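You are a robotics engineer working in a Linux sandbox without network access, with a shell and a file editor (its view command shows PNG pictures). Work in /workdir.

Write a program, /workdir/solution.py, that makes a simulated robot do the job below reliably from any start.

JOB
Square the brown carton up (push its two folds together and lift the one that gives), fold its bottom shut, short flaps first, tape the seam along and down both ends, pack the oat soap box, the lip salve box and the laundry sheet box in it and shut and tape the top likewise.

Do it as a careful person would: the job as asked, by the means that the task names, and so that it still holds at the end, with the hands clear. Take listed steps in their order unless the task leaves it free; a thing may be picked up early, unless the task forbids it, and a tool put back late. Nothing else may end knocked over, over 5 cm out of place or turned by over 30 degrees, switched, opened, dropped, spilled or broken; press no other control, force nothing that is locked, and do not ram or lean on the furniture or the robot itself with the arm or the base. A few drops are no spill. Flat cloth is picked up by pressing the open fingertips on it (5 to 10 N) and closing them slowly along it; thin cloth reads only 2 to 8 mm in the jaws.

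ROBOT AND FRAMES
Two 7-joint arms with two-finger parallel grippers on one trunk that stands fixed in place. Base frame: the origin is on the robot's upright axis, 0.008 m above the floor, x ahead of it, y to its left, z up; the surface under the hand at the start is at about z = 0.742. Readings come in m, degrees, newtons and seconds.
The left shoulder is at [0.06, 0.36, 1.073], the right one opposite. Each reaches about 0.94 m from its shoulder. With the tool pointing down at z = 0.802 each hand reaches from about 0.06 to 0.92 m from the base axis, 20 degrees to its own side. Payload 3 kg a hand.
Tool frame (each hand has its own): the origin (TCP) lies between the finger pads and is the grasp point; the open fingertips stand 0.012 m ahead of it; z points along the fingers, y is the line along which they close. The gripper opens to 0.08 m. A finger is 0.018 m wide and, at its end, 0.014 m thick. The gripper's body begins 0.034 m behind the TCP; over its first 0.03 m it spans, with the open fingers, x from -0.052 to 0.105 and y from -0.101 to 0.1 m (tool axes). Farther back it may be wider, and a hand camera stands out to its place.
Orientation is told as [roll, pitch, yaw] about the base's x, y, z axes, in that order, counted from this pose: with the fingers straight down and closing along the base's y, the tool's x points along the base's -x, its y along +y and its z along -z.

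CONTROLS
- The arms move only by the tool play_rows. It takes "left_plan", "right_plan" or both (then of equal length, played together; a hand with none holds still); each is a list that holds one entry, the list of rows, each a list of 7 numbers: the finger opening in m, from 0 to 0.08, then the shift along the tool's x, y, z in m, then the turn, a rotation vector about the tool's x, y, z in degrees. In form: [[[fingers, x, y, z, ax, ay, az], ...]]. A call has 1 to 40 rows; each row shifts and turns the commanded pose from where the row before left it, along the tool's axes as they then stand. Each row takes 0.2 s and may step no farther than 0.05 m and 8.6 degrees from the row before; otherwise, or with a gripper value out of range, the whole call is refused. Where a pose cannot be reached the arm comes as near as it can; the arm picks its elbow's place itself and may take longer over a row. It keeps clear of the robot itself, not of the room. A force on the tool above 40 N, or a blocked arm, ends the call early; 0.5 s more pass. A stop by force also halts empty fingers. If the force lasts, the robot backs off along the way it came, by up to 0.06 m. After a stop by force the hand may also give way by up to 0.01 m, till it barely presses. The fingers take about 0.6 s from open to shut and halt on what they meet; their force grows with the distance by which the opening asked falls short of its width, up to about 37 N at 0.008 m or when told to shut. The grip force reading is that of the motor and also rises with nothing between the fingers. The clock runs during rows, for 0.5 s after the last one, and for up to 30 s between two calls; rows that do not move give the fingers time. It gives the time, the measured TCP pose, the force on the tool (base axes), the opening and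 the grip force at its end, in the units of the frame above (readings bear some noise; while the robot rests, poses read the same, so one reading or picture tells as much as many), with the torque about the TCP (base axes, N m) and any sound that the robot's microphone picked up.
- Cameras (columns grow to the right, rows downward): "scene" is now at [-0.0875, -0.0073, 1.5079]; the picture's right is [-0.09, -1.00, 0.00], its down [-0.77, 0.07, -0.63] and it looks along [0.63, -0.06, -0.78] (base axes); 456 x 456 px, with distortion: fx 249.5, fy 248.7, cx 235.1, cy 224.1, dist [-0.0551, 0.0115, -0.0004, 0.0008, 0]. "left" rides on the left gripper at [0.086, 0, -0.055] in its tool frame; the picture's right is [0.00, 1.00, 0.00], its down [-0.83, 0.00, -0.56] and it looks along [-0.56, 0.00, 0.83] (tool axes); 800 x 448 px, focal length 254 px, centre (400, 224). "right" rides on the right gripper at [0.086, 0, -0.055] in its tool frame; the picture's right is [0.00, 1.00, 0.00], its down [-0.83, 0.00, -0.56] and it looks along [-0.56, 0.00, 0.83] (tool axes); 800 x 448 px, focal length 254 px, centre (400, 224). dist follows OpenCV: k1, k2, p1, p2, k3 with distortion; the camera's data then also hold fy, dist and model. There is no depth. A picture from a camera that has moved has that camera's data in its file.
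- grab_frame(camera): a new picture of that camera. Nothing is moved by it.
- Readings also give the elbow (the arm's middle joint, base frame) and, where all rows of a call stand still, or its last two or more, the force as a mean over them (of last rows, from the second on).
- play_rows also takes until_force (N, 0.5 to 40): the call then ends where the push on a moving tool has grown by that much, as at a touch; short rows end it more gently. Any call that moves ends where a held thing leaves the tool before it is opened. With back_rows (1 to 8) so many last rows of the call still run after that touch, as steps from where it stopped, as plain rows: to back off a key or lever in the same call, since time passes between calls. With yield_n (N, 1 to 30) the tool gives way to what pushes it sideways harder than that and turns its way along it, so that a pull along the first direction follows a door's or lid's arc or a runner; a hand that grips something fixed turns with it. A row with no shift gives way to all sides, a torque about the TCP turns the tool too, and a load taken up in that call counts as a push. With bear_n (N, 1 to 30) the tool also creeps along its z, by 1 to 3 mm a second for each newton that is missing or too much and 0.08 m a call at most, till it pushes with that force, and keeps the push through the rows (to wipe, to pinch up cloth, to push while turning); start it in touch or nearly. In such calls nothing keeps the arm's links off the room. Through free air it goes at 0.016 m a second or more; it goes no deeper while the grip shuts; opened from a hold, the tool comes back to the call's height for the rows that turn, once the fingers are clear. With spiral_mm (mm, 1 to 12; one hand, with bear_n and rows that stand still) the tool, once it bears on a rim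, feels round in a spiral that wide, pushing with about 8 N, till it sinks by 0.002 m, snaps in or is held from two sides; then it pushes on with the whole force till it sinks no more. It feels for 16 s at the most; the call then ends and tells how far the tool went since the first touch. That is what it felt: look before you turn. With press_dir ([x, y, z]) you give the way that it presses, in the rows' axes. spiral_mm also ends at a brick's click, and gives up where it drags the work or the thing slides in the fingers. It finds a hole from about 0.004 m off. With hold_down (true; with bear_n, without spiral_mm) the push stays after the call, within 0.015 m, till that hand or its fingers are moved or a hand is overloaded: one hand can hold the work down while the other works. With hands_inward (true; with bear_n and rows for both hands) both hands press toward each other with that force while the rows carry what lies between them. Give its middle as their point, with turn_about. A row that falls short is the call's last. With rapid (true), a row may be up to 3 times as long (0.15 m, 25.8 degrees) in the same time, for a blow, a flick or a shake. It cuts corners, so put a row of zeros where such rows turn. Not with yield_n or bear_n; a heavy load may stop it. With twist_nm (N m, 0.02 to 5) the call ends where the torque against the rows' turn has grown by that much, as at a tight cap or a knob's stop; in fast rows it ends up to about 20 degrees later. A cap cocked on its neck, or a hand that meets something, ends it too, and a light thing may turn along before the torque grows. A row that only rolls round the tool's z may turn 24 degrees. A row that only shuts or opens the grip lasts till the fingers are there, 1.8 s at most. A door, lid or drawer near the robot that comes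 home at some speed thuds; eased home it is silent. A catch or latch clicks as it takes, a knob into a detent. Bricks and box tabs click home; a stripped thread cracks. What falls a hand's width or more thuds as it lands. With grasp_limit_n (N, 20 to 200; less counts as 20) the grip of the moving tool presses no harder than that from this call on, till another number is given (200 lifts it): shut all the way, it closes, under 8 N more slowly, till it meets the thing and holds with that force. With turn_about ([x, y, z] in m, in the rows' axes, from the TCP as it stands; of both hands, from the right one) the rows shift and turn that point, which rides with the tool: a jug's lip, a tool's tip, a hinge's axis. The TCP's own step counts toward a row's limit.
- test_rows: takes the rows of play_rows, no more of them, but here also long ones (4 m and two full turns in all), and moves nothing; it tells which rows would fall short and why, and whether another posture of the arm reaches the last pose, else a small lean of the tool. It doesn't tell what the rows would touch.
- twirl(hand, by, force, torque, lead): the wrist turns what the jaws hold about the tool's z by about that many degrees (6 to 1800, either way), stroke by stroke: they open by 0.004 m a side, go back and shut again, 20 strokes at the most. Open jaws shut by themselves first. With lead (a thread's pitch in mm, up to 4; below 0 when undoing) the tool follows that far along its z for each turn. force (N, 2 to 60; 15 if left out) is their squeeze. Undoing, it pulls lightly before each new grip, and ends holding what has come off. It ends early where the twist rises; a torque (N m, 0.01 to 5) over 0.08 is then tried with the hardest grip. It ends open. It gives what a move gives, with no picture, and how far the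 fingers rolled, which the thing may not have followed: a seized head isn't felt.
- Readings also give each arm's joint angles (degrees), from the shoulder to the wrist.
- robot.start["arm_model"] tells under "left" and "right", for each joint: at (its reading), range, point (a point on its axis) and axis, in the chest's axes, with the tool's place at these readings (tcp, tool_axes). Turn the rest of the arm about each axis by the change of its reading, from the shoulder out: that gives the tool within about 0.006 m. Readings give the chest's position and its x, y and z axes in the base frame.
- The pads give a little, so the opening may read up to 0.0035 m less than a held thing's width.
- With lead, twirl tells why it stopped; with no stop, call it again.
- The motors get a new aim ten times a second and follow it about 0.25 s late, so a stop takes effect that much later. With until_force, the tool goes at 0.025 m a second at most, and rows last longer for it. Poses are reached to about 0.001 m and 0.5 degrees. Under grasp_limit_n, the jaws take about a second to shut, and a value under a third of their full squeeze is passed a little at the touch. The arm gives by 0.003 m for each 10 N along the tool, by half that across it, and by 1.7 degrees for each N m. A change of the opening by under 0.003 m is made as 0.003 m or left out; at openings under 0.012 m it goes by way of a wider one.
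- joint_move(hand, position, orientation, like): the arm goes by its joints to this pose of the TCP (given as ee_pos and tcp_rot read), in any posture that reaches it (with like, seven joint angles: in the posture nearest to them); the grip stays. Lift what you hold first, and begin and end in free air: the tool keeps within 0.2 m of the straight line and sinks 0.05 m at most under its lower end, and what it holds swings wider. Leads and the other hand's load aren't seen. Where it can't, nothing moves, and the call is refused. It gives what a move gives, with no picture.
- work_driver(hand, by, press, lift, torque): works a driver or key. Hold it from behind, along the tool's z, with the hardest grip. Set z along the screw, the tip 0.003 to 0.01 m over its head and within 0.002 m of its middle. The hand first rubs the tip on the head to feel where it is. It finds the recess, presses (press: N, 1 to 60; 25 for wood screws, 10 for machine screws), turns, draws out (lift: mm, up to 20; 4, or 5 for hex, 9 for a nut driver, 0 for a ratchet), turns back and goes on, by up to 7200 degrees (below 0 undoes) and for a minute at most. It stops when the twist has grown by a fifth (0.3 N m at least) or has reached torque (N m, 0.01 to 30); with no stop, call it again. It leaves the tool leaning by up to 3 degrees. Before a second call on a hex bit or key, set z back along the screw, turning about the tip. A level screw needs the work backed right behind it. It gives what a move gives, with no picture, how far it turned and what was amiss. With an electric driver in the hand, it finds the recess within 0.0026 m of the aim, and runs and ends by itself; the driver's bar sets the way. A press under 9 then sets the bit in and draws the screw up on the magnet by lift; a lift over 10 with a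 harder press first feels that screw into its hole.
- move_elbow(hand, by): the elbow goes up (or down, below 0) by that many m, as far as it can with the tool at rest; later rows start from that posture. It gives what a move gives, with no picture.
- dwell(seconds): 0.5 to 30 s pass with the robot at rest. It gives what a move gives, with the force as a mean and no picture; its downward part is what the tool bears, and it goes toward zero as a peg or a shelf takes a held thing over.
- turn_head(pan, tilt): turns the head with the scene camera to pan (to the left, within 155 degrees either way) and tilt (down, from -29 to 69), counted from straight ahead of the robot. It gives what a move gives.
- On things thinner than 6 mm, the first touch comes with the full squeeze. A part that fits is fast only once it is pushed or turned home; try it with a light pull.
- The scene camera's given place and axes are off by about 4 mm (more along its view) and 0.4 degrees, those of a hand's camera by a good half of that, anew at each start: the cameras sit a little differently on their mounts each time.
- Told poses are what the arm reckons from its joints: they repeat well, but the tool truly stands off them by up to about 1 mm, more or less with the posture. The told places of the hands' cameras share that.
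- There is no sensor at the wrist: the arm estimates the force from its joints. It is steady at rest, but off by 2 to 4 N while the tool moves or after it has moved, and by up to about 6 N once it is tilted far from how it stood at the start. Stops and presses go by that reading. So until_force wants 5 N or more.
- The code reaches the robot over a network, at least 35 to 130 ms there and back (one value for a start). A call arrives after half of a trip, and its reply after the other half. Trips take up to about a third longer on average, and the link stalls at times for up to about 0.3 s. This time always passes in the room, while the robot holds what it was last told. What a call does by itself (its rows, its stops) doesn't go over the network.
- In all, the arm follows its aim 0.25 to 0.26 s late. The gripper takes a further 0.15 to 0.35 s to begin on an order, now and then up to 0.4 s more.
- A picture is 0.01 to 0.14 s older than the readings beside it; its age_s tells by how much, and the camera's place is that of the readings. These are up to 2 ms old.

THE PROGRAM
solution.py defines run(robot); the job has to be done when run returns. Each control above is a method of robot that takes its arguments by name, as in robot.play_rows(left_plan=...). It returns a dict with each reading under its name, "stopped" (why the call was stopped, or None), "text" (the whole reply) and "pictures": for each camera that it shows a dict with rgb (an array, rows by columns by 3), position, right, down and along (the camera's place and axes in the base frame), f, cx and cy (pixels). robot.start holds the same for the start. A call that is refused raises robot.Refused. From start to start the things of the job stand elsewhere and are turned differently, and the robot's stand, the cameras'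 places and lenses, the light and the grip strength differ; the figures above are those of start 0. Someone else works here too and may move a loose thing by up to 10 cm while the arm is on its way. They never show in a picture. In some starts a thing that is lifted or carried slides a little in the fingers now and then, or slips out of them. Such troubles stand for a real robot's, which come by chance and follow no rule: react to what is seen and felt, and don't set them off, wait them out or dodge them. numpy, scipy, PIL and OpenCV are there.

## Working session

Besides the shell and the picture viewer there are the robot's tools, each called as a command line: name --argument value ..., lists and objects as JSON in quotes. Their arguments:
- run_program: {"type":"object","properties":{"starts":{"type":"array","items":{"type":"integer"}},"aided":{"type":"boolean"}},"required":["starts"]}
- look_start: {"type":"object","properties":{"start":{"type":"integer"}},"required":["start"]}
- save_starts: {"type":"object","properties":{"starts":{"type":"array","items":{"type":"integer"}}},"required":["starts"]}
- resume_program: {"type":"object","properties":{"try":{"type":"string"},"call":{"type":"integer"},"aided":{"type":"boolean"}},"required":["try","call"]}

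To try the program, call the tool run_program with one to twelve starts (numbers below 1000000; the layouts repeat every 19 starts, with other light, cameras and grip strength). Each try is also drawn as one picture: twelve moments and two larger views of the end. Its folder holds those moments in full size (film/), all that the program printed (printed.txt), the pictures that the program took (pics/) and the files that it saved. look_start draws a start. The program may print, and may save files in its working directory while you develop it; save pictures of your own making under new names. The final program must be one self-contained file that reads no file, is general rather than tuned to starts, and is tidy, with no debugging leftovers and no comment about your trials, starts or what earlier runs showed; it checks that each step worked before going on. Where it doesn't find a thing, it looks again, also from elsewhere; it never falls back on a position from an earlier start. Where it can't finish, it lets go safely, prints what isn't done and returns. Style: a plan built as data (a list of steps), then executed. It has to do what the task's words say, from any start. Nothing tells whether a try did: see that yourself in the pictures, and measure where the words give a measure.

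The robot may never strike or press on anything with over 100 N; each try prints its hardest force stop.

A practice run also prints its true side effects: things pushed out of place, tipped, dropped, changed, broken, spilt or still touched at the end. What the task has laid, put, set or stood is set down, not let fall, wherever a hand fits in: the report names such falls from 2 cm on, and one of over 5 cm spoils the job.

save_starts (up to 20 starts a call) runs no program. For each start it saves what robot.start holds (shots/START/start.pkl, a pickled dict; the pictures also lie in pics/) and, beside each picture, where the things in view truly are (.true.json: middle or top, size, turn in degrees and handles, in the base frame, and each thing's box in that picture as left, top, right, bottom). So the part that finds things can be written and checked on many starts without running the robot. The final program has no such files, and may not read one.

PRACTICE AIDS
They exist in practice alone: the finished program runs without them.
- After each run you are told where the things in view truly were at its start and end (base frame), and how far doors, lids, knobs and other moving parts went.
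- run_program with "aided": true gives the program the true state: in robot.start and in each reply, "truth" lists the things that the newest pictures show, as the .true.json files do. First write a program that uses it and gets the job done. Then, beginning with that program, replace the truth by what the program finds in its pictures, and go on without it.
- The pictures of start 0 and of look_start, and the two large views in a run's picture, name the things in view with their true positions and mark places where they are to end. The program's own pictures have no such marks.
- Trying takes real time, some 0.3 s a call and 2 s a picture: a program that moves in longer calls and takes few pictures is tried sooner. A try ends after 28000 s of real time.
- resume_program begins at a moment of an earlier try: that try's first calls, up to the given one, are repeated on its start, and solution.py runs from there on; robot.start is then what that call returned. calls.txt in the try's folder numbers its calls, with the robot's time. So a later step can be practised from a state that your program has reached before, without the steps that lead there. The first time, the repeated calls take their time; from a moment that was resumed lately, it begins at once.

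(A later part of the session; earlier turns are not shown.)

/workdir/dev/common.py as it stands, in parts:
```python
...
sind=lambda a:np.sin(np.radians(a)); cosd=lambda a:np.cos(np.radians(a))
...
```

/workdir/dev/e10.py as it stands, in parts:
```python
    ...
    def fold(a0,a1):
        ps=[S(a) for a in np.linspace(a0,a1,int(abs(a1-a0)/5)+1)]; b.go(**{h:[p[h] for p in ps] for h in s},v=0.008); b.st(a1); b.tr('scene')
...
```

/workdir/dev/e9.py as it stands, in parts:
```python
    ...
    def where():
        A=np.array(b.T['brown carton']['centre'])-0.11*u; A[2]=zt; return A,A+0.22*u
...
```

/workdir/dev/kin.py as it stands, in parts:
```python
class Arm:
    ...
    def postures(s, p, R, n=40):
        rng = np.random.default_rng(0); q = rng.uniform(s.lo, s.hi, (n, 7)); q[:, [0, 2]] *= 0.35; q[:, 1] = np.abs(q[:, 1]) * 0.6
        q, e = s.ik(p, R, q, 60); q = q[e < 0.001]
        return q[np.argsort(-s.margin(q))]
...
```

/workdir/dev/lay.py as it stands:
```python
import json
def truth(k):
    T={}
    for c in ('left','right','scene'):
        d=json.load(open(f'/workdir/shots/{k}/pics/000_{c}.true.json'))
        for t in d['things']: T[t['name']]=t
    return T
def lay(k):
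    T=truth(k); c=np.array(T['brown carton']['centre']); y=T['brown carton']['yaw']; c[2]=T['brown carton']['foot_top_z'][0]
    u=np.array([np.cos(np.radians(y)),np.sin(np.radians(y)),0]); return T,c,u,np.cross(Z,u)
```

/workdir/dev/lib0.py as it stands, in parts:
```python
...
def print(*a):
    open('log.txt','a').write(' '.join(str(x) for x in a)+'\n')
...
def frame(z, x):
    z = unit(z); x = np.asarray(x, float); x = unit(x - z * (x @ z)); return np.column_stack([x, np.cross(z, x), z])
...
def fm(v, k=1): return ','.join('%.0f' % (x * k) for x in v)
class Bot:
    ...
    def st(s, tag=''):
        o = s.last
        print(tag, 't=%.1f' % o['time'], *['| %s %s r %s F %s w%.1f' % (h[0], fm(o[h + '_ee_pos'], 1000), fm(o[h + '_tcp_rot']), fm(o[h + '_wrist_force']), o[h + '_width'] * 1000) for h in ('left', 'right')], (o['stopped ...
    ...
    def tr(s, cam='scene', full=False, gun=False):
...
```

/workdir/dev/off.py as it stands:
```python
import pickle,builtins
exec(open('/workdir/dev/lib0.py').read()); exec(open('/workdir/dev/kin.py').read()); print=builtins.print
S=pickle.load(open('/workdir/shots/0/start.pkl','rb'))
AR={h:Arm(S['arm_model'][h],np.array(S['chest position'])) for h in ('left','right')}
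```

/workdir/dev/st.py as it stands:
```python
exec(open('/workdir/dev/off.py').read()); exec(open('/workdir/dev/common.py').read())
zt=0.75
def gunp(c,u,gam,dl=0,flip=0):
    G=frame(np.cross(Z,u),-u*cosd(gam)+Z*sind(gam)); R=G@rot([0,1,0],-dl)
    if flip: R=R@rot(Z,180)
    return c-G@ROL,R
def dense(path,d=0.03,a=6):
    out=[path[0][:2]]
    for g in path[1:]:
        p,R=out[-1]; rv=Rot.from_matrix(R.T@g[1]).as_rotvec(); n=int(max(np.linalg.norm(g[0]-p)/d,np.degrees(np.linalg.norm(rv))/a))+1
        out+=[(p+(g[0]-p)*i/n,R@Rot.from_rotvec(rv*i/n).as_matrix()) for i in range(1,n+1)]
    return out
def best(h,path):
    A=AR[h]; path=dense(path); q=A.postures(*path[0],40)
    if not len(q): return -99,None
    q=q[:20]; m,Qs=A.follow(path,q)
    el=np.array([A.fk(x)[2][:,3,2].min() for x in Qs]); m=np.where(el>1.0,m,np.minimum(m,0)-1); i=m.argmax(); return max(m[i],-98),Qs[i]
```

View /workdir/m.png

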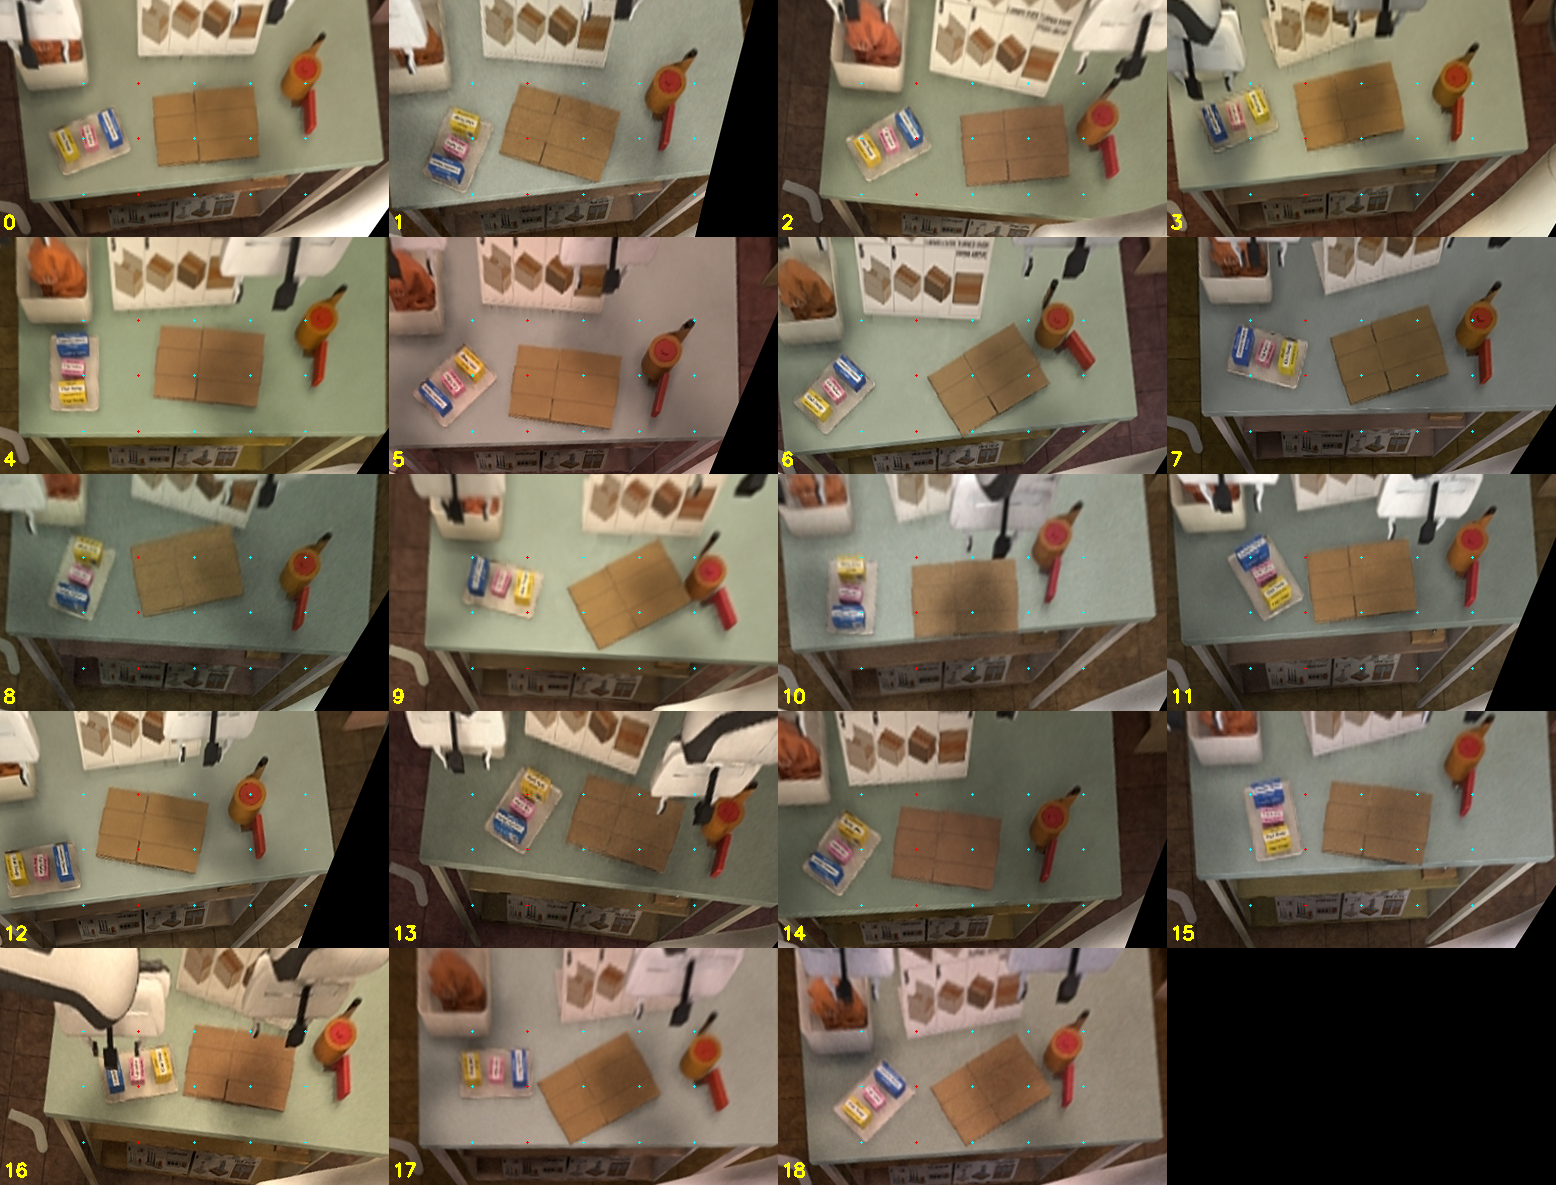

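```bash
cd /workdir && sed -n 100,112p runs/020_start0/calls.txt | cut -c1-420; grep -rh "commanded pose now" runs/*/printed.txt runs/*/log.txt | cut -c1-400 | sort | uniq | head -4; cat > /tmp/a.py <<'E'
exec(open('/workdir/dev/st.py').read()); exec(open('/workdir/dev/lay.py').read())
for k in range(19):
    T=truth(k); tr=T['toiletries tray']; y=tr['yaw']; a=np.array([cosd(y),sind(y),0]); b=np.cross(Z,a)
    print(k,[(fm(T[n]['size'],1000),T[n]['tilt'],fm([(np.array(T[n]['centre'])-tr['centre'])@e for e in (a,b)],1000),round((T[n]['yaw']-y+180)%360-180)) for n in ('oat soap box','lip salve box','laundry sheet box') if n in T], T.get('brown carton',{}).get('size'))
E
python3 /tmp/a.py
```

```text
STOP stopped in row 11 (right hand): the force on the tool changed by as much as was asked; the commanded pose now 
STOP stopped in row 12 (left hand): the force on the tool changed by as much as was asked; the commanded pose now l
STOP stopped in row 12 (right hand): the force on the tool changed by as much as was asked; the commanded pose now 
STOP stopped in row 13 (right hand): the force on the tool changed by as much as was asked; the commanded pose now 
0 [('88,55,32', 0, '1,-80', 4), ('75,50,22', 0, '-1,4', -5), ('105,52,30', 0, '-0,84', 2)] [0.22, 0.101, 0.004]
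1 [('88,55,32', 0, '-0,-79', 4), ('75,50,22', 0, '0,4', -5), ('105,52,30', 0, '0,84', 2)] [0.22, 0.101, 0.004]
2 [('88,55,32', 0, '1,-80', 4), ('75,50,22', 0, '0,4', -5), ('105,52,30', 0, '-1,84', 2)] [0.22, 0.101, 0.004]
3 [('88,55,32', 0, '-1,-80', 4), ('75,50,22', 0, '-0,4', -5), ('105,52,30', 0, '0,85', 2)] [0.22, 0.101, 0.004]
4 [('88,55,32', 0, '-0,-80', 4), ('75,50,22', 0, '0,4', -5), ('105,52,30', 0, '0,84', 2)] [0.22, 0.101, 0.004]
5 [('88,55,32', 0, '1,-80', 4), ('75,50,22', 0, '-0,4', -5), ('105,52,30', 0, '-0,85', 2)] [0.22, 0.101, 0.004]
6 [('88,55,32', 0, '1,-80', 4), ('75,50,22', 0, '1,4', -5), ('105,52,30', 0, '1,84', 2)] [0.22, 0.101, 0.004]
7 [('88,55,32', 0, '-0,-81', 4), ('75,50,22', 0, '0,3', -5), ('105,52,30', 0, '-1,84', 2)] [0.22, 0.101, 0.004]
8 [('88,55,32', 0, '0,-80', 4), ('75,50,22', 0, '-0,4', -5), ('105,52,30', 0, '0,84', 2)] [0.22, 0.101, 0.004]
9 [('88,55,32', 0, '-1,-80', 4), ('75,50,22', 0, '0,4', -5), ('105,52,30', 0, '1,85', 2)] [0.22, 0.101, 0.004]
10 [('88,55,32', 0, '-1,-80', 4), ('75,50,22', 0, '-0,4', -5), ('105,52,30', 0, '-0,84', 2)] [0.22, 0.101, 0.004]
11 [('88,55,32', 0, '-0,-80', 4), ('75,50,22', 0, '0,4', -5), ('105,52,30', 0, '1,85', 2)] [0.22, 0.101, 0.004]
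12 [('88,55,32', 0, '-0,-80', 4), ('75,50,22', 0, '-0,4', -5), ('105,52,30', 0, '-0,84', 2)] None
13 [('88,55,32', 0, '0,-80', 4), ('75,50,22', 0, '-1,4', -5), ('105,52,30', 0, '-1,84', 2)] [0.22, 0.101, 0.004]
14 [('88,55,32', 0, '-1,-80', 4), ('75,50,22', 0, '-1,4', -5), ('105,52,30', 0, '-0,84', 2)] [0.22, 0.101, 0.004]
15 [('88,55,32', 0, '-0,-79', 4), ('75,50,22', 0, '-0,4', -5), ('105,52,30', 0, '1,84', 2)] [0.22, 0.101, 0.004]
16 [('88,55,32', 0, '0,-79', 4), ('75,50,22', 0, '-0,4', -5), ('105,52,30', 0, '1,84', 2)] [0.22, 0.101, 0.004]
17 [('88,55,32', 0, '1,-80', 4), ('75,50,22', 0, '0,4', -5), ('105,52,30', 0, '-1,84', 2)] [0.22, 0.101, 0.004]
18 [('88,55,32', 0, '-1,-80', 4), ('75,50,22', 0, '0,4', -5), ('105,52,30', 0, '-1,84', 2)] [0.22, 0.101, 0.004]
```

```bash
mkdir -p /workdir/src && cd /workdir && cat > src/a_base.py <<'E'
"""Squares up a flat carton, shuts and tapes its bottom, packs three boxes, shuts and tapes its top.

Lengths are in metres, angles in degrees, places in the base frame. PLAN, at the end, lists the steps.
"""
from dataclasses import dataclass, field, replace
from itertools import product
from typing import NamedTuple

import cv2
import numpy as np
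from scipy import ndimage
from scipy.spatial.transform import Rotation

# ---------------------------------------------------------------- geometry

UP = np.array([0.0, 0.0, 1.0])
FINGERS_DOWN = np.diag([-1.0, 1.0, -1.0])


def sin(angle):
    return np.sin(np.radians(angle))


def cos(angle):
    return np.cos(np.radians(angle))


def norm(vector):
    return np.linalg.norm(vector, axis=-1)


def unit(vector):
    return vector / np.maximum(norm(vector), 1e-12)[..., None]


def level(angle):
    """The level unit vector of this azimuth."""
    return np.array([cos(angle), sin(angle), 0.0])


def azimuth(vector):
    return np.degrees(np.arctan2(vector[1], vector[0]))


def wrap(angle, around=0.0, period=360.0):
    return (angle - around + period / 2) % period - period / 2 + around


def turn(axis, angle):
    return Rotation.from_rotvec(np.asarray(axis) * angle, degrees=True).as_matrix()


def turn_between(axes, other):
    """Rotation vector from one orientation to another, in the first one's axes."""
    return Rotation.from_matrix(axes.T @ other).as_rotvec(degrees=True)


def tool_axes(pointing, camera_side):
    z = unit(pointing)
    x = unit(camera_side - z * (camera_side @ z))
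    return np.column_stack([x, np.cross(z, x), z])


def leaning(back, side, angle):
    """Tool axes of a hand that points against `back` and leans to `side`, its camera's side."""
    return tool_axes(-back * cos(angle) - side * sin(angle), side * cos(angle) - back * sin(angle))


def sweep(first, last, step):
    return np.linspace(first, last, int(np.ceil(abs(last - first) / step)) + 1)


class Pose(NamedTuple):
    """Place, orientation and finger opening of a hand."""
    place: np.ndarray
    axes: np.ndarray
    opening: float

    def moved(self, shift):
        return self._replace(place=self.place + shift)

    def opened(self, opening):
        return self._replace(opening=opening)


def tip_pose(point, axes, opening, normal):
    """The pose whose fingertips touch, at `point`, a surface with this normal."""
    return Pose(point + 0.009 * abs(axes[:, 0] @ normal) * normal - 0.012 * axes[:, 2], axes, opening)


def subdivide(start, goal, count):
    """Poses in even steps from `start` (left out) to `goal`."""
    spin = turn_between(start.axes, goal.axes)
    return [Pose(start.place + (goal.place - start.place) * share, start.axes @ turn(spin, share), goal.opening)
            for share in np.arange(1, count + 1) / count]


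def steps_between(start, goal, shift, angle):
    needed = max(norm(goal.place - start.place) / shift, norm(turn_between(start.axes, goal.axes)) / angle)
    return max(1, int(np.ceil(needed - 1e-6)))


def tilt_and_yaw(axes):
    """Splits an orientation into a yaw with the fingers down and a tilt (rotation vector) after it."""
    tilt = unit(np.cross(-UP, axes[:, 2])) * np.degrees(np.arccos(np.clip(-axes[2, 2], -1, 1)))
    return tilt, azimuth(-(turn(tilt, -1) @ axes)[:, 0])


class Trouble(Exception):
    """A step did not go as it should."""


E
cat > src/b_arms.py <<'E'
# ---------------------------------------------------------------- arms

HANDS = ("left", "right")
SHOULDER = {"left": np.array([0.06, 0.36, 1.073]), "right": np.array([0.06, -0.36, 1.073])}


def from_shoulder(hand, place):
    """The level vector from a shoulder to a place."""
    return (place - SHOULDER[hand]) * [1, 1, 0]


class Kinematics:
    """Model of one arm, to tell beforehand how far a path stays from the joints' ends."""

    def __init__(self, model, chest):
        self.zero = np.radians(model["at"])
        self.low, self.high = np.radians(model["range"]).T
        self.points = np.array(model["point"]) + chest
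        self.axes = unit(np.array(model["axis"], float))
        self.tcp = np.array(model["tcp"]) + chest
        self.tool = Rotation.from_matrix(np.array(model["tool_axes"]).T).as_matrix()
        self.cross = np.array([np.cross(np.eye(3), axis) for axis in self.axes])

    def forward(self, joints):
        """Tool place and axes, joint points and joint axes for a batch of postures."""
        spin, shift = np.tile(np.eye(3), (len(joints), 1, 1)), np.zeros((len(joints), 3))
        points, axes = [], []
        for i, cross in enumerate(self.cross):
            points.append(spin @ self.points[i] + shift)
            axes.append(spin @ self.axes[i])
            angle = (joints[:, i] - self.zero[i])[:, None, None]
            spin = spin @ (np.eye(3) + np.sin(angle) * cross + (1 - np.cos(angle)) * (cross @ cross))
            shift = points[-1] - spin @ self.points[i]
        return spin @ self.tcp + shift, spin @ self.tool, np.stack(points, 1), np.stack(axes, 1)

    def solve(self, pose, joints, rounds):
        """Brings a batch of postures to the pose; gives them and their margins (below 0: falls short)."""
        middle, half = (self.low + self.high) / 2, (self.high - self.low) / 2
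        for remaining in range(rounds, -1, -1):
            place, tool, points, axes = self.forward(joints)
            twist = Rotation.from_matrix(pose.axes @ tool.transpose(0, 2, 1)).as_rotvec()
            error = np.hstack([pose.place - place, 0.3 * twist])[..., None]
            if not remaining:
                break
            transposed = np.concatenate([np.cross(axes, place[:, None] - points), 0.3 * axes], 2)
            jacobian = transposed.transpose(0, 2, 1)
            ease = (-0.1 * ((joints - middle) / half) ** 5 * (remaining > 4))[..., None]
            damped = jacobian @ transposed + 2e-4 * np.eye(6)
            step = (ease + transposed @ np.linalg.solve(damped, error - jacobian @ ease))[..., 0]
            step /= np.maximum(1, np.abs(step).max(1, keepdims=True) / 0.4)
            joints = np.clip(joints + step, self.low, self.high)
        miss = norm(error[..., 0])
        margin = np.degrees(np.minimum(joints - self.low, self.high - joints).min(1))
        margin = np.minimum(margin, (np.degrees(joints[:, 3]) - 30) * 0.6)  # the elbow is straight near 30
        margin = np.minimum(margin, (points[:, 3, 2] - 1.0) * 300)  # and has to stay above the work
        return joints, np.where(miss < 0.002, margin, -1000 * miss)

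    def margin(self, path, joints=None):
        """Least margin along a path, from the given posture or else from the best one."""
        if joints is None:
            seeds = np.random.default_rng(0).uniform(self.low, self.high, (24, 7)) * [0.35, 0.6, 0.35, 1, 1, 1, 1]
            seeds[:, 1] = np.abs(seeds[:, 1])
            joints, least = self.solve(path[0], seeds, 45)
        else:
            joints, least = np.radians([joints]), np.inf
        for start, goal in zip(path, path[1:]):
            for pose in subdivide(start, goal, steps_between(start, goal, 0.05, 12)):
                joints, margin = self.solve(pose, joints, 8)
                least = np.minimum(least, margin)
        return float(np.max(least))


class Arms:
    """Moves the hands through poses given in the base frame."""

    def __init__(self, robot):
        self.robot = robot
        self.reading = robot.start
        chest = np.array(robot.start["chest position"])
        self.model = {hand: Kinematics(robot.start["arm_model"][hand], chest) for hand in HANDS}
        self.aim = {hand: self.pose(hand) for hand in HANDS}
        self.heard = []

    def pose(self, hand):
        axes = Rotation.from_euler("xyz", self.reading[hand + "_tcp_rot"], degrees=True).as_matrix()
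        return Pose(np.array(self.reading[hand + "_ee_pos"]), axes @ FINGERS_DOWN, self.opening(hand))

    def opening(self, hand):
        return float(np.clip(self.reading[hand + "_width"], 0, 0.08))

    def force(self, hand):
        return np.array(self.reading[hand + "_wrist_force"])

    def wait(self, seconds):
        self.reading = self.robot.dwell(seconds=seconds)

    def rows(self, hand, poses):
        rows = []
        for pose in poses:
            last, self.aim[hand] = self.aim[hand], pose
            shift = last.axes.T @ (pose.place - last.place)
            rows.append([float(pose.opening), *shift.tolist(), *turn_between(last.axes, pose.axes).tolist()])
        return rows

    def move(self, paths, step=0.04, angle=8.0, **options):
        """Moves hands in step through their poses; tells whether a touch that was asked for ended it."""
        paths = {hand: path if isinstance(path, list) else [path] for hand, path in paths.items()}
        tracks = {hand: [self.aim[hand]] for hand in paths}
        for i in range(max(map(len, paths.values()))):
            goals = {hand: path[min(i, len(path) - 1)] for hand, path in paths.items()}
            count = max(steps_between(tracks[hand][-1], goals[hand], step, angle) for hand in paths)
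            for hand in paths:
                tracks[hand] += subdivide(tracks[hand][-1], goals[hand], count)
        for first in range(1, max(map(len, tracks.values())), 40):
            plans = {hand + "_plan": [self.rows(hand, tracks[hand][first:first + 40])] for hand in paths}
            self.reading = self.robot.play_rows(**plans, **options)
            text, stopped = self.reading["text"], self.reading["stopped"]
            self.heard += [line for line in text.splitlines() if line.startswith("heard")]
            short = [hand for hand in paths if hand + " hand out of reach" in text]
            for hand in paths if stopped else short:
                self.aim[hand] = self.pose(hand).opened(self.aim[hand].opening)
            if stopped and "as was asked" in stopped:
                return True
            if stopped or short:
                raise Trouble(stopped or f"the {short[0]} hand could not reach its pose")
        return False

    def shift(self, shifts, **options):
        return self.move({hand: self.aim[hand].moved(shift) for hand, shift in shifts.items()}, **options)

    def grip(self, hand, opening, **options):
        self.move({hand: self.aim[hand].opened(opening)}, **options)
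        return self.opening(hand)

    def route(self, hand, goal, height):
        """Way to a pose: up to `height`, across with the wrist turned the way that it can go, and down."""
        def above(pose):
            out = from_shoulder(hand, pose.place)
            wrist = norm(from_shoulder(hand, pose.place - 0.21 * pose.axes[:, 2]))
            rise = max(0.0, height - pose.place[2])
            return pose.moved(rise * UP - unit(out) * np.clip(wrist - 0.72, 0, rise / 3))

        start = self.aim[hand]
        first, last = above(start), above(goal)
        (tilt, yaw), (end_tilt, end_yaw) = tilt_and_yaw(start.axes), tilt_and_yaw(goal.axes)
        short_way = wrap(end_yaw - yaw)
        routes = []
        for spin in (short_way, short_way - np.copysign(360, short_way)):
            across = [Pose(first.place + (last.place - first.place) * share,
                           turn(tilt + (end_tilt - tilt) * share, 1) @ turn(UP, yaw + spin * share) @ FINGERS_DOWN,
                           goal.opening) for share in np.linspace(0, 1, 7)[1:]]
            path = [first, *across, goal]
            routes.append((self.model[hand].margin([start, *path], self.reading[hand + "_joint angles"]), path))
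            if routes[-1][0] > 15:
                break
        return max(routes, key=lambda route: route[0])[1]

    def travel(self, goals, height, **options):
        self.move({hand: self.route(hand, goal, height) for hand, goal in goals.items()}, **options)


E
cat > src/c_things.py <<'E'
# ---------------------------------------------------------------- the things of the job

CARD = 0.0036
HALF_LENGTH, HALF_WIDTH = 0.11, 0.0747  # the carton's inside
FLAP = 0.076
LONG_HINGE, SHORT_HINGE = 0.051, 0.0465  # from the walls' middle
BOX_SIZES = {"oat soap box": (0.088, 0.055, 0.032),
             "lip salve box": (0.075, 0.050, 0.022),
             "laundry sheet box": (0.105, 0.052, 0.030)}
TRAY_FLOOR = 0.004
HANDLE_WIDTH, HANDLE_HEIGHT = 0.022, 0.029
ROLLER = np.array([-0.179, -0.033, 0.0])  # the tape gun's roller, in the axes of the hand that holds it
ROLLER_RADIUS = 0.012


@dataclass(frozen=True)
class Thing:
    """Something on the table: the point under it and the azimuth of its `ahead` axis."""
    foot: np.ndarray
    heading: float

    @property
    def ahead(self):
        return level(self.heading)

    @property
    def right(self):
        return level(self.heading - 90)

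    def point(self, right=0.0, ahead=0.0, up=0.0):
        return self.foot + right * self.right + ahead * self.ahead + up * UP


@dataclass(frozen=True)
class Box(Thing):
    """Its length runs along `ahead`."""
    size: tuple


@dataclass(frozen=True)
class Gun(Thing):
    """Lies on its side; `foot` is under the place where it is gripped, `ahead` is toward the roller."""


@dataclass(frozen=True)
class Carton(Thing):
    """Its long walls run along `right`. Lying, its bottom flaps point against `ahead`."""
    stance: str  # "lying" on a long wall, "inverted" or "upright"
    corner: float = 90.0  # angle between the walls
    flaps: tuple = (0.0, 0.0, 0.0, 0.0)  # the upper ones, folded inward: left, right, near, far

    @property
    def middle(self):
        """Height of the walls' middle when it stands."""
        return LONG_HINGE + (FLAP if self.stance == "inverted" else CARD / 2)

    @property
    def lid(self):
        """Height of the shut flaps' upper face."""
        return self.middle + LONG_HINGE + CARD / 2


# ---------------------------------------------------------------- poses of the hands at these things

def fold_poses(carton, corner, press):
    """Both hands' fingertips at the two folds of the lying carton, each `press` past its fold."""
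    u = carton.right
    give_way = max(0.0, 0.036 - 0.068 * cos(corner) / sin(corner))  # the rising wall nears the left palm
    left = carton.point(-HALF_LENGTH + press - give_way, up=CARD)
    right = carton.point(HALF_LENGTH, up=CARD) + (2 * HALF_WIDTH - press) * (u * cos(corner) + UP * sin(corner))
    left_axes, right_axes = leaning(UP, -u, 8), leaning(UP, -u, -12)
    return {"left": Pose(left - left_axes @ [-0.009, 0, 0.012], left_axes, 0.06),
            "right": Pose(right - right_axes @ [0.009, 0, 0.012], right_axes, 0.05)}


def stand_up_path(carton, spot, slant):
    """Left hand pinching the lying carton's upper bottom flap, then tipping it up onto `spot`."""
    u, v = carton.right, carton.ahead
    half_wall = HALF_WIDTH * (u * cos(carton.corner) + UP * sin(carton.corner))
    middle = carton.point(up=CARD) + half_wall
    grip = half_wall + CARD / 2 * UP - (LONG_HINGE + 0.056) * v
    axes = tool_axes(v * cos(slant) + u * sin(slant), -u)
    path = [Pose(middle + grip, axes, 0.0)]
    for tip in sweep(0, 90, 10):
        spin = turn(UP, (spot.heading - carton.heading) * tip / 90) @ turn(-u, tip)
        place = middle + (spot.foot - middle) * [1, 1, 0] * tip / 90
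        rise = (middle - carton.foot)[2] * (cos(tip) - 1) + (LONG_HINGE + FLAP) * sin(tip) + 0.045
        path.append(Pose(place + rise * UP + spin @ grip, spin @ axes, 0.0))
    return path + [path[-1].moved(-0.044 * UP)]


def short_flap_poses(carton, angle, gap=0.0):
    """Each hand's inner finger on the outside of a short flap that is folded by `angle`."""
    poses = {}
    lean = np.interp(angle, [110, 140], [28, 12])
    for hand, out in (("left", -carton.right), ("right", carton.right)):
        axes = tool_axes(-UP * cos(lean) - out * sin(lean), -carton.ahead)
        inward = UP * sin(lean) - out * cos(lean)
        along, normal = UP * cos(angle) - out * sin(angle), out * cos(angle) + UP * sin(angle)
        tip = (carton.point(up=carton.middle + SHORT_HINGE) + HALF_LENGTH * out + 0.04 * along
               + (CARD / 2 + gap + 0.007 * abs(inward @ normal)) * normal)
        poses[hand] = Pose(tip - 0.047 * inward - 0.012 * axes[:, 2], axes, 0.08)
    return poses


def long_flap_poses(carton, angle, radius, face=1):
    """Both hands' fingertips on the outer (face 1) or inner (face -1) side of the long flaps."""
    poses = {}
    lean = np.interp(angle, [-60, 0], [35, 15]) if face > 0 else np.interp(angle, [-60, 0], [15, 8])
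    for hand, out in (("left", carton.ahead), ("right", -carton.ahead)):
        along, normal = UP * cos(angle) - out * sin(angle), face * (out * cos(angle) + UP * sin(angle))
        hinge = carton.point(up=carton.middle + LONG_HINGE) + (HALF_WIDTH + CARD / 2) * out
        poses[hand] = tip_pose(hinge + radius * along + CARD / 2 * normal, leaning(UP, out, lean), 0.07, normal)
    return poses


def carry_poses(carton, height, press, roll=180.0):
    """Hands pressing on the long walls: the right one rolls the carton, the left one is its pivot."""
    v = carton.ahead
    reach = HALF_WIDTH + CARD - press
    rolled = leaning(-v, turn(v, roll) @ -UP, -35 * cos(roll))
    return {"left": tip_pose(carton.point(0, reach, height), leaning(v, UP, 35), 0.0, v),
            "right": tip_pose(carton.point(0, -reach, height), rolled, 0.08, -v)}


def straddle_pose(carton, depth):
    """Left hand with a finger on each long flap, near the end where the tape comes last."""
    return tip_pose(carton.point(-0.07, up=carton.lid - depth), leaning(UP, carton.right, -25), 0.06, UP)


def steady_pose(carton, depth):
    """Left hand on the far flap's outer part, out of the gun's way."""
    return tip_pose(carton.point(0, 0.056, carton.lid - depth), leaning(UP, carton.ahead, 25), 0.08, UP)


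def gun_grip_pose(gun):
    return Pose(gun.point(up=HANDLE_HEIGHT), turn(UP, gun.heading) @ FINGERS_DOWN, 0.0)


def roller_pose(carton, along, height, pitch):
    """Right hand with the gun's roller in the seam's plane, the handle raised by `pitch`."""
    axes = tool_axes(carton.ahead, UP * sin(pitch) - carton.right * cos(pitch))
    return Pose(carton.point(along, up=carton.lid + height) - axes @ ROLLER, axes, 0.0)


def box_pose(box, side, opening=0.0):
    """A hand at the box's top, tilted so that its camera, to `side` along the box, clears the carton's rim."""
    return Pose(box.point(0, side * 0.004, box.size[2] - 0.002), leaning(UP, side * box.ahead, -18), opening)


def together(poses):
    """Turns a list of poses for both hands into a path for each."""
    return {hand: [pair[hand] for pair in poses] for hand in HANDS}


E
```

```text
(no output)
```

```bash
cd /workdir && cat > src/f_steps.py <<'E'
# ---------------------------------------------------------------- the steps

class Job:
    """What is known of the work, and the steps that do it."""

    def __init__(self, robot):
        self.arms = Arms(robot)
        self.eyes = Eyes(robot)
        self.table = self.carton = self.gun = self.fold_spot = self.tape_spot = None
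        self.pile = CARD

    # -- shared moves

    def travel(self, goals, **options):
        tall = self.carton.stance == "inverted"
        self.arms.travel(goals, self.table + (0.33 if tall else 0.27), **options)

    def look_at_carton(self, **expected):
        """Lifts both hands clear and finds the carton in their cameras."""
        self.carton = replace(self.carton, **expected)
        goals = {}
        for hand, side in (("left", 125), ("right", 235)):
            goals[hand] = Pose(self.carton.point(up=0.4) + 0.18 * level(side), leaning(UP, level(side), 22), 0.08)
        self.travel(goals)
        self.carton = self.eyes.find_carton(self.carton)
        return self.carton

    # -- steps

    def square_up(self):
        arms, carton = self.arms, self.look_at_carton()
        beside = fold_poses(carton, 2, -0.012)
        self.travel({hand: beside[hand].moved(0.012 * UP) for hand in HANDS})
        arms.move(beside, step=0.003)
        arms.move(fold_poses(carton, 2, 0.011), step=0.003)
        arms.move(together([fold_poses(carton, corner, np.interp(corner, [6, 20, 35], [0.011, 0.005, 0.003]))
                            for corner in sweep(4, 85, 2)]))
        left = arms.aim["left"]
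        arms.move({"left": [left.moved(-0.01 * carton.right), left.moved(0.06 * UP - 0.02 * carton.right),
                            left.moved(0.22 * UP - 0.15 * carton.right)]}, step=0.02)
        arms.move({"right": [fold_poses(carton, corner, np.interp(corner, [100, 125], [0.002, 0]))["right"]
                             for corner in sweep(88, 133, 3)]})
        arms.wait(10)
        arms.move({"right": [fold_poses(carton, corner, np.interp(corner, [80, 100], [-0.004, 0]))["right"]
                             for corner in sweep(130, 72, 3)]})
        arms.shift({"right": 0.02 * carton.right + 0.02 * UP})
        self.look_at_carton(corner=85)

    def stand_up(self):
        arms, carton = self.arms, self.carton
        path = stand_up_path(carton, self.fold_spot, 0)
        before = path[0].moved(-0.06 * path[0].axes[:, 2]).opened(0.04)
        self.travel({"left": before, "right": self.rest_pose("right")})
        arms.move({"left": path[0].opened(0.04)}, step=0.015)
        arms.grip("left", 0.0)
        arms.move({"left": path[1:]}, step=0.015)
        arms.grip("left", 0.04)
        self.look_at_carton(stance="inverted", foot=self.fold_spot.foot, heading=self.fold_spot.heading)

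    def rest_pose(self, hand):
        return Pose(np.array([0.5, 0.3 if hand == "left" else -0.55, self.table + 0.35]), FINGERS_DOWN, 0.08)

    def fold_short_flaps(self):
        arms, carton = self.arms, self.carton
        self.travel(short_flap_poses(carton, 0, 0.03))
        arms.move(together([short_flap_poses(carton, angle) for angle in sweep(0, 141, 7.5)]), step=0.008)
        arms.wait(20)
        arms.move(together([short_flap_poses(carton, angle) for angle in sweep(141, 70, 10)]), step=0.01)
        self.look_at_carton(flaps=(85, 85, *carton.flaps[2:]), corner=90)

    def fold_long_flaps(self):
        arms, carton = self.arms, self.carton
        first = min(carton.flaps[2:]) - 25
        self.travel(long_flap_poses(carton, first, 0.1))
        arms.move(together([long_flap_poses(carton, angle, np.interp(angle, [-50, 0, 45, 90], [0.06, 0.055, 0.055, 0.045]))
                            for angle in sweep(first, 95, 6)]), step=0.008)
        arms.wait(5)
        arms.move(together([long_flap_poses(carton, angle, 0.045) for angle in sweep(95, 40, 10)]), step=0.01)
        self.look_at_carton(flaps=(*carton.flaps[:2], 55, 55))

    def carry(self, spot, roll=0.0):
        """Takes the carton between the hands and sets it down on `spot`, rolled over by `roll`."""
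        arms, carton = self.arms, self.carton
        height = carton.lid - 0.062 if carton.stance == "inverted" else 0.065
        first = 180 - roll
        self.travel(carry_poses(carton, height, -0.025, first))
        arms.move(carry_poses(carton, height, 0.006, first), step=0.004)
        high = 0.185 if roll else height + 0.012
        last = carton.lid - height if roll else height
        way = [replace(carton, foot=carton.foot + (spot.foot - carton.foot) * share,
                       heading=carton.heading + (spot.heading - carton.heading) * share) for share in np.linspace(0, 1, 16)]
        arms.move(together([carry_poses(carton, high, 0.006, angle) for angle in sweep(first, 180, 6)]), step=0.01)
        arms.move(together([carry_poses(place, last + 0.012, 0.006) for place in way]), step=0.01)
        arms.move(carry_poses(way[-1], last, 0.006), step=0.004)
        arms.move(carry_poses(way[-1], last, -0.04), step=0.005)
        self.look_at_carton(foot=spot.foot, heading=spot.heading, **({"stance": "upright", "flaps": (0, 0, 0, 0)} if roll else {}))

    def turn_for_taping(self):
        self.carry(self.tape_spot)

    def turn_over(self):
        self.carry(self.fold_spot, 180.0)

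    def take_gun(self):
        arms = self.arms
        self.gun = self.eyes.find_gun(self.gun)
        grip = gun_grip_pose(self.gun)
        self.travel({"right": grip.moved(0.06 * UP).opened(0.06)})
        arms.move({"right": grip.opened(0.06)}, step=0.01)
        arms.grip("right", 0.0)
        arms.shift({"right": 0.1 * UP}, step=0.02)

    def tape(self):
        arms, carton = self.arms, self.carton
        end = HALF_LENGTH + CARD

        def corner(side, angle, pitch, wall_press):
            return roller_pose(carton, side * (end + (ROLLER_RADIUS - wall_press) * cos(angle)),
                               (ROLLER_RADIUS - 0.005) * sin(angle), pitch)

        self.travel({"left": straddle_pose(carton, -0.07)})
        arms.move({"left": straddle_pose(carton, 0.007)}, step=0.006)
        first = corner(1, 0, 80, 0.009).moved(-0.058 * UP)
        arms.travel({"right": first.moved(0.03 * carton.right)}, self.table + 0.36)
        arms.move({"right": first}, step=0.004)
        arms.move({"right": corner(1, 0, 80, 0.009)}, step=0.005)
        arms.move({"right": [corner(1, angle, 80, 0.009) for angle in sweep(0, 90, 15)]}, step=0.005)
        arms.move({"right": roller_pose(carton, 0.04, ROLLER_RADIUS - 0.005, 80)}, step=0.005)
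        arms.move({"left": straddle_pose(carton, -0.04)}, step=0.01)
        arms.shift({"left": 0.16 * carton.ahead})
        arms.travel({"left": steady_pose(carton, -0.04).moved(0.1 * carton.ahead)}, 0)
        arms.move({"left": [steady_pose(carton, -0.02), steady_pose(carton, 0.006)]}, step=0.01)
        for along in (-0.03, -end):
            arms.move({"right": roller_pose(carton, along, ROLLER_RADIUS - 0.005, np.interp(along, [-end, 0.04], [50, 80]))}, step=0.008)
        arms.move({"right": [corner(-1, angle, 38 + angle * 12 / 90, 0.007) for angle in sweep(90, 0, 15)]}, step=0.005)
        arms.shift({"right": -0.03 * UP}, step=0.005)
        arms.shift({"right": -0.028 * UP}, step=0.005)
        for out, pitch in ((0.02, 50), (0.025, 70), (0.045, 60), (0.08, 60)):
            arms.move({"right": roller_pose(carton, -end - out, -0.058, pitch)}, step=0.01)
        arms.shift({"right": -0.2 * carton.ahead + 0.05 * UP}, step=0.02)
        arms.shift({"left": 0.05 * UP}, step=0.01)

    def put_gun_back(self):
        arms = self.arms
        grip = gun_grip_pose(self.gun)
        arms.travel({"right": grip.moved(0.03 * UP)}, self.table + 0.36)
        arms.move({"right": grip}, step=0.004)
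        arms.grip("right", 0.06)
        self.look_at_carton(flaps=(90, 90, 90, 90))

    def spread_long_flaps(self):
        arms, carton = self.arms, self.carton
        self.travel(long_flap_poses(carton, 14, 0.058, -1))
        arms.move(together([long_flap_poses(carton, angle, 0.056, -1) for angle in sweep(14, -105, 6)]), step=0.008)
        arms.wait(5)
        arms.move(together([long_flap_poses(carton, angle, 0.056, -1) for angle in sweep(-105, -35, 10)]), step=0.01)
        self.look_at_carton(flaps=(0, 0, -60, -60))

    def pack(self, name):
        arms, carton, hand = self.arms, self.carton, "left"
        self.travel({h: self.rest_pose(h) for h in HANDS})
        box = self.eyes.find_box(name)
        side = -1 if box.ahead[0] > 0 else 1
        wide = box.size[1] + 0.014
        self.travel({hand: box_pose(box, side, wide).moved(0.04 * UP)})
        arms.move({hand: box_pose(box, side, wide)}, step=0.008)
        arms.grip(hand, 0.0, grasp_limit_n=20)
        goal = box_pose(Box(carton.point(up=self.pile), carton.heading, box.size), 1)
        self.travel({hand: goal.moved((0.2 - self.pile) * UP)})
        for up in (0.06, 0.03, 0.015, 0.001):
            arms.move({hand: goal.moved(up * UP)}, step=0.008)
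        arms.grip(hand, wide)
        arms.move({hand: goal.moved((0.2 - self.pile) * UP).opened(wide)}, step=0.015)
        self.pile += box.size[2]
        self.look_at_carton()


# ---------------------------------------------------------------- the plan

def shut(side):
    return [(f"fold the {side} short flaps", Job.fold_short_flaps),
            (f"fold the {side} long flaps", Job.fold_long_flaps),
            (f"turn the {side} seam toward the taping arm", Job.turn_for_taping),
            ("take the tape gun", Job.take_gun),
            (f"tape the {side} seam along and down both ends", Job.tape),
            ("put the tape gun back", Job.put_gun_back)]


PLAN = [("square the carton up", Job.square_up),
        ("stand the carton bottom up", Job.stand_up),
        *shut("bottom"),
        ("turn the carton over", Job.turn_over),
        ("spread the long top flaps", Job.spread_long_flaps),
        *[(f"pack the {name}", Job.pack, name) for name in BOX_SIZES],
        *shut("top")]


E
cat > dev/truth_eyes.py <<'E'
class Eyes:
    def __init__(s, robot): s.robot = robot
    def find_carton(s, guess):
        for h in HANDS: s.robot.grab_frame(camera=h)
        c = true_carton(guess); log('   SEEN', show(c), 'guess', show(guess)); dump_view(guess, c); return c
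    def find_gun(s, guess):
        s.robot.grab_frame(camera='scene'); return true_gun()
    def find_box(s, name):
        s.robot.grab_frame(camera='left'); return true_box(name)


E
cat > dev/dbg.py <<'E'

# ======================================================= development harness
import pickle, base64, traceback, time as _time
np.set_printoptions(precision=4, suppress=True, linewidth=200)
T = {}; CALL = [CALL0]; JOB = [None]; LASTPIC = {}
def log(*a): open('log.txt', 'a').write(' '.join(str(x) for x in a) + '\n')
print = lambda *a: log('PRINT', *a)
def fm(v, k=1): return ','.join('%.0f' % (x * k) for x in v)
def show(c):
    s = '(%s) %.1f' % (fm(c.foot, 1000), c.heading)
    return s + (' %s c%.1f f%s' % (c.stance[:3], c.corner, fm(c.flaps)) if isinstance(c, Carton) else '')
def zt(): return T['toiletries tray']['foot_top_z'][0]
def true_gun():
    g = T['red tape gun']; p = np.array(g['handles'][0]) + 0.056 * level(g['yaw']); p[2] = zt(); return Gun(p, g['yaw'])
def true_box(n):
    g = T[n]; p = np.array(g['centre']); p[2] = g['foot_top_z'][0]; return Box(p, g['yaw'], BOX_SIZES[n])
def true_carton(guess):
    N = lambda n: T.get('brown carton ' + n); f = np.array(T['brown carton']['centre']); b = np.array(N('back wall')['centre']); l = np.array(N('left wall')['centre'])
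    th = N('left wall')['now']; u = unit((np.array(N('back wall')['pivot']) - np.array(N('left wall')['pivot'])) * [1, 1, 0])
    if T['brown carton']['tilt'] < 45:
        f[2] = zt(); return Carton(f, azimuth(u) + 90, 'lying', th)
    M = (f + b) / 2; st = 'inverted' if M[2] - zt() > 0.09 else 'upright'; mz = M[2]; M[2] = zt()
    c = Carton(M, wrap(azimuth(u) + 90, guess.heading, 180), st); w = unit(b - f); w = w * np.sign(w @ c.ahead)
    fl = list(guess.flaps)
    for n, t in T.items():
        if n.endswith('flap') and t['pivot'][2] > mz and t['_call'] > CALL[0] - 3:
            d = np.array(t['pivot']) - M; fl[int(np.argmax([-d @ c.right, d @ c.right, -d @ c.ahead, d @ c.ahead]))] = t['now']
    return replace(c, corner=90 - abs(th - 90) * np.sign(w @ c.right), flaps=tuple(fl))
def dump_view(guess, true, **kw):
    pickle.dump(dict(guess=guess.__dict__, true=true.__dict__, pics=dict(LASTPIC), T=T, reading={k: v for k, v in JOB[0].arms.reading.items() if k not in ('pictures', 'truth')}, **kw), open('view%03d.pkl' % CALL[0], 'wb'))
def note(o):
    tr = o.get('truth')
    if tr:
        for t in (tr.get('things', []) if isinstance(tr, dict) else tr): T[t['name']] = dict(t, _call=CALL[0])
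class Spy:
    def __init__(s, robot):
        s.r = robot; s.start = dict(robot.start); s.Refused = robot.Refused; note(s.start)
        if STATE: s.start.setdefault('arm_model', STATE['arm_model'])
    def __getattr__(s, name):
        def call(**kw):
            CALL[0] += 1
            o = getattr(s.r, name)(**kw)
            if name == 'grab_frame': note(o); LASTPIC[kw['camera']] = CALL[0]
            elif 'left_ee_pos' in o:
                hs = [h for h in HANDS if h + '_plan' in kw or np.abs(o[h + '_wrist_force']).max() > 6]
                extra = [l[:150] for l in o['text'].split('\n') if not l.startswith(('time', 'left_', 'right_', 'chest', 'head', 'stops so', 'left joints', 'right joints'))]
                log(' %d t%.0f' % (CALL[0], o['time']), *['| %s %s F %s w%.1f q %s' % (h[0], fm(o[h + '_ee_pos'], 1000), fm(o[h + '_wrist_force']), o[h + '_width'] * 1000, fm(o[h + '_joint angles'])) for h in hs], *extra)
            return o
        return call
def enc(v):
    if isinstance(v, Thing): return ('@', type(v).__name__, v.__dict__)
    if isinstance(v, dict): return {k: enc(x) for k, x in v.items()}
    if type(v).__name__ == 'Room': return ('#', v.__dict__)
    return v
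def dec(v):
    if isinstance(v, tuple) and len(v) and isinstance(v[0], str):
        if v[0] == '@': return globals()[v[1]](**v[2])
        if v[0] == '#': r = Room.__new__(Room); r.__dict__.update(v[1]); return r
    if isinstance(v, dict): return {k: dec(x) for k, x in v.items()}
    return v
STATE = pickle.loads(base64.b64decode(STATE)) if STATE else None
E
cat > dev/run_truth.py <<'E'
def run(robot):
    if STATE: T.update(STATE['T'])
    robot = Spy(robot); job = JOB[0] = Job(robot)
    if STATE: job.__dict__.update(dec(STATE['job']))
    else:
        job.table = zt() + 0.0003; job.carton = true_carton(None)
        job.fold_spot = Thing(np.array([0.575, -0.14, job.table]), 55.0); job.tape_spot = Thing(np.array([0.585, -0.17, job.table]), 112.0)
    try:
        for i, (name, step, *args) in enumerate(PLAN):
            if i < FIRST: continue
            pickle.dump(dict(call=CALL[0], T=T, arm_model=robot.start['arm_model'], job=enc({k: v for k, v in job.__dict__.items() if k not in ('arms', 'eyes')})), open('state%02d.pkl' % i, 'wb'))
            if i > LAST: break
            log('STEP', i, name, 'call', CALL[0]); step(job, *args)
    except Exception:
        log(traceback.format_exc()[-700:])
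        for c in ('scene', 'left', 'right'): robot.grab_frame(camera=c)
E
cat > mk.py <<'E'
import sys,pickle,base64,glob
# mk.py mode [first last [run]]
mode=sys.argv[1]; first=int(sys.argv[2]) if len(sys.argv)>2 else 0; last=int(sys.argv[3]) if len(sys.argv)>3 else 99
R=lambda f:open('/workdir/'+f).read()
st='';call=0
if first:
    d=glob.glob('/workdir/runs/%s*'%sys.argv[4])[0]; b=open(d+'/state%02d.pkl'%first,'rb').read(); st=base64.b64encode(b).decode(); call=pickle.loads(b)['call']; print('resume',d.split('/')[-1],call)
head='\nFIRST,LAST,CALL0,STATE=%d,%d,%d,%r\n'%(first,last,call,st)
if mode=='truth': s=R('src/a_base.py')+R('src/b_arms.py')+R('src/c_things.py')+R('dev/truth_eyes.py')+R('src/f_steps.py')+head+R('dev/dbg.py')+R('dev/run_truth.py')
else:
    s=''.join(open(f).read() for f in sorted(glob.glob('/workdir/src/*.py')))
    if mode=='dev': s+=head+R('dev/dbg.py')+R('dev/run_dev.py')
open('/workdir/solution.py','w').write(s); compile(s,'solution.py','exec')
E
python3 mk.py truth 0 7 && python3 -c "import solution"
```

```text
(no output)
```

run_program --starts '[0]' --aided true

```text
start 0: the program ran to its end; ended at 20 s after 10 calls; force stops 1, the hardest at 40 N; side effects: care carton right is still touched; care carton back is still touched; care carton left is still touched; picture: runs/022_start0/film.png
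truly, at the start (base frame, m): brown carton middle [0.635, -0.165, 0.744], turned -86.0 degrees; oat soap box middle [0.562, 0.257, 0.762], turned -156.0 degrees; brown carton inside top [0.59, -0.168, 0.821], turned -86.0 degrees; lip salve box middle [0.592, 0.178, 0.757], turned -165.0 degrees; laundry sheet box middle [0.619, 0.103, 0.761], turned -158.0 degrees; brown carton back wall middle [0.646, -0.314, 0.753], turned to 178.0 degrees (shut 90.0, open 0.0); brown carton back bottom flap middle [0.558, -0.321, 0.753], turned to 0.0 degrees (shut 90.0, open 0.0); toiletries tray middle [0.59, 0.182, 0.747], turned -160.0 degrees; brown carton back top flap middle [0.735, -0.307, 0.753], turned to 0.0 degrees (shut 90.0, open 0.0); brown carton left wall middle [0.632, -0.13, 0.751], turned to 2.0 degrees (shut 90.0, open 0.0); brown carton front bottom flap middle [0.546, -0.171, 0.744], turned to 0.0 degrees (shut 90.0, open 0.0); brown carton left bottom flap middle [0.548, -0.136, 0.751], turned to 0.0 degrees (shut 90.0, open 0.0); brown carton front top flap middle [0.724, -0.158, 0.744], turned to 0.0 degrees (shut 90.0, open 0.0); brown carton left top flap middle [0.717, -0.123, 0.751], turned to 0.0 degrees (shut 90.0, open 0.0); carton leaflet middle [1.0, -0.207, 0.875], turned -89.0 degrees; red tape gun middle [0.753, -0.576, 0.771], turned 2.0 degrees
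truly, at the end (base frame, m): brown carton middle [0.633, -0.166, 0.744], turned -86.0 degrees; oat soap box middle [0.562, 0.257, 0.762], turned -156.0 degrees; lip salve box middle [0.592, 0.178, 0.757], turned -165.0 degrees; laundry sheet box middle [0.619, 0.103, 0.761], turned -158.0 degrees; brown carton left wall middle [0.628, -0.094, 0.811], turned to 58.4 degrees (shut 90.0, open 0.0); brown carton right wall middle [0.644, -0.316, 0.81], turned to 58.4 degrees (shut 90.0, open 0.0); brown carton left top flap middle [0.713, -0.087, 0.811], turned to 0.0 degrees (shut 90.0, open 0.0); brown carton left bottom flap middle [0.543, -0.1, 0.811], turned to 0.0 degrees (shut 90.0, open 0.0); brown carton back wall middle [0.639, -0.244, 0.876], turned to 121.6 degrees (shut 90.0, open 0.0); brown carton right bottom flap middle [0.56, -0.323, 0.81], turned to -0.0 degrees (shut 90.0, open 0.0); brown carton back top flap middle [0.728, -0.237, 0.876], turned to 0.0 degrees (shut 90.0, open 0.0); brown carton front top flap middle [0.722, -0.16, 0.744], turned to 0.0 degrees (shut 90.0, open 0.0); brown carton back bottom flap middle [0.55, -0.25, 0.876], turned to 0.0 degrees (shut 90.0, open 0.0); brown carton front bottom flap middle [0.545, -0.173, 0.745], turned to 0.1 degrees (shut 90.0, open 0.0); toiletries tray middle [0.59, 0.182, 0.747], turned -160.0 degrees; red tape gun middle [0.753, -0.576, 0.771], turned 2.0 degrees
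truly, parts that move: brown carton back wall turns from 90 (shut) to 0 (open) degrees: 178 at the start, 121.6 to 178 on the way, 121.6 at the end; brown carton back bottom flap turns from 90 (shut) to 0 (open) degrees: 0 at the start, 0 to 0 on the way, 0 at the end; brown carton back top flap turns from 90 (shut) to 0 (open) degrees: 0 at the start, 0 to 0 on the way, 0 at the end; brown carton left wall turns from 90 (shut) to 0 (open) degrees: 2 at the start, 2 to 58.4 on the way, 58.4 at the end; brown carton front bottom flap turns from 90 (shut) to 0 (open) degrees: 0 at the start, 0 to 0.1 on the way, 0.1 at the end; brown carton left bottom flap turns from 90 (shut) to 0 (open) degrees: 0 at the start, 0 to 0 on the way, 0 at the end; brown carton front top flap turns from 90 (shut) to 0 (open) degrees: 0 at the start, 0 to 0 on the way, 0 at the end; brown carton left top flap turns from 90 (shut) to 0 (open) degrees: 0 at the start, 0 to 0 on the way, 0 at the end
```

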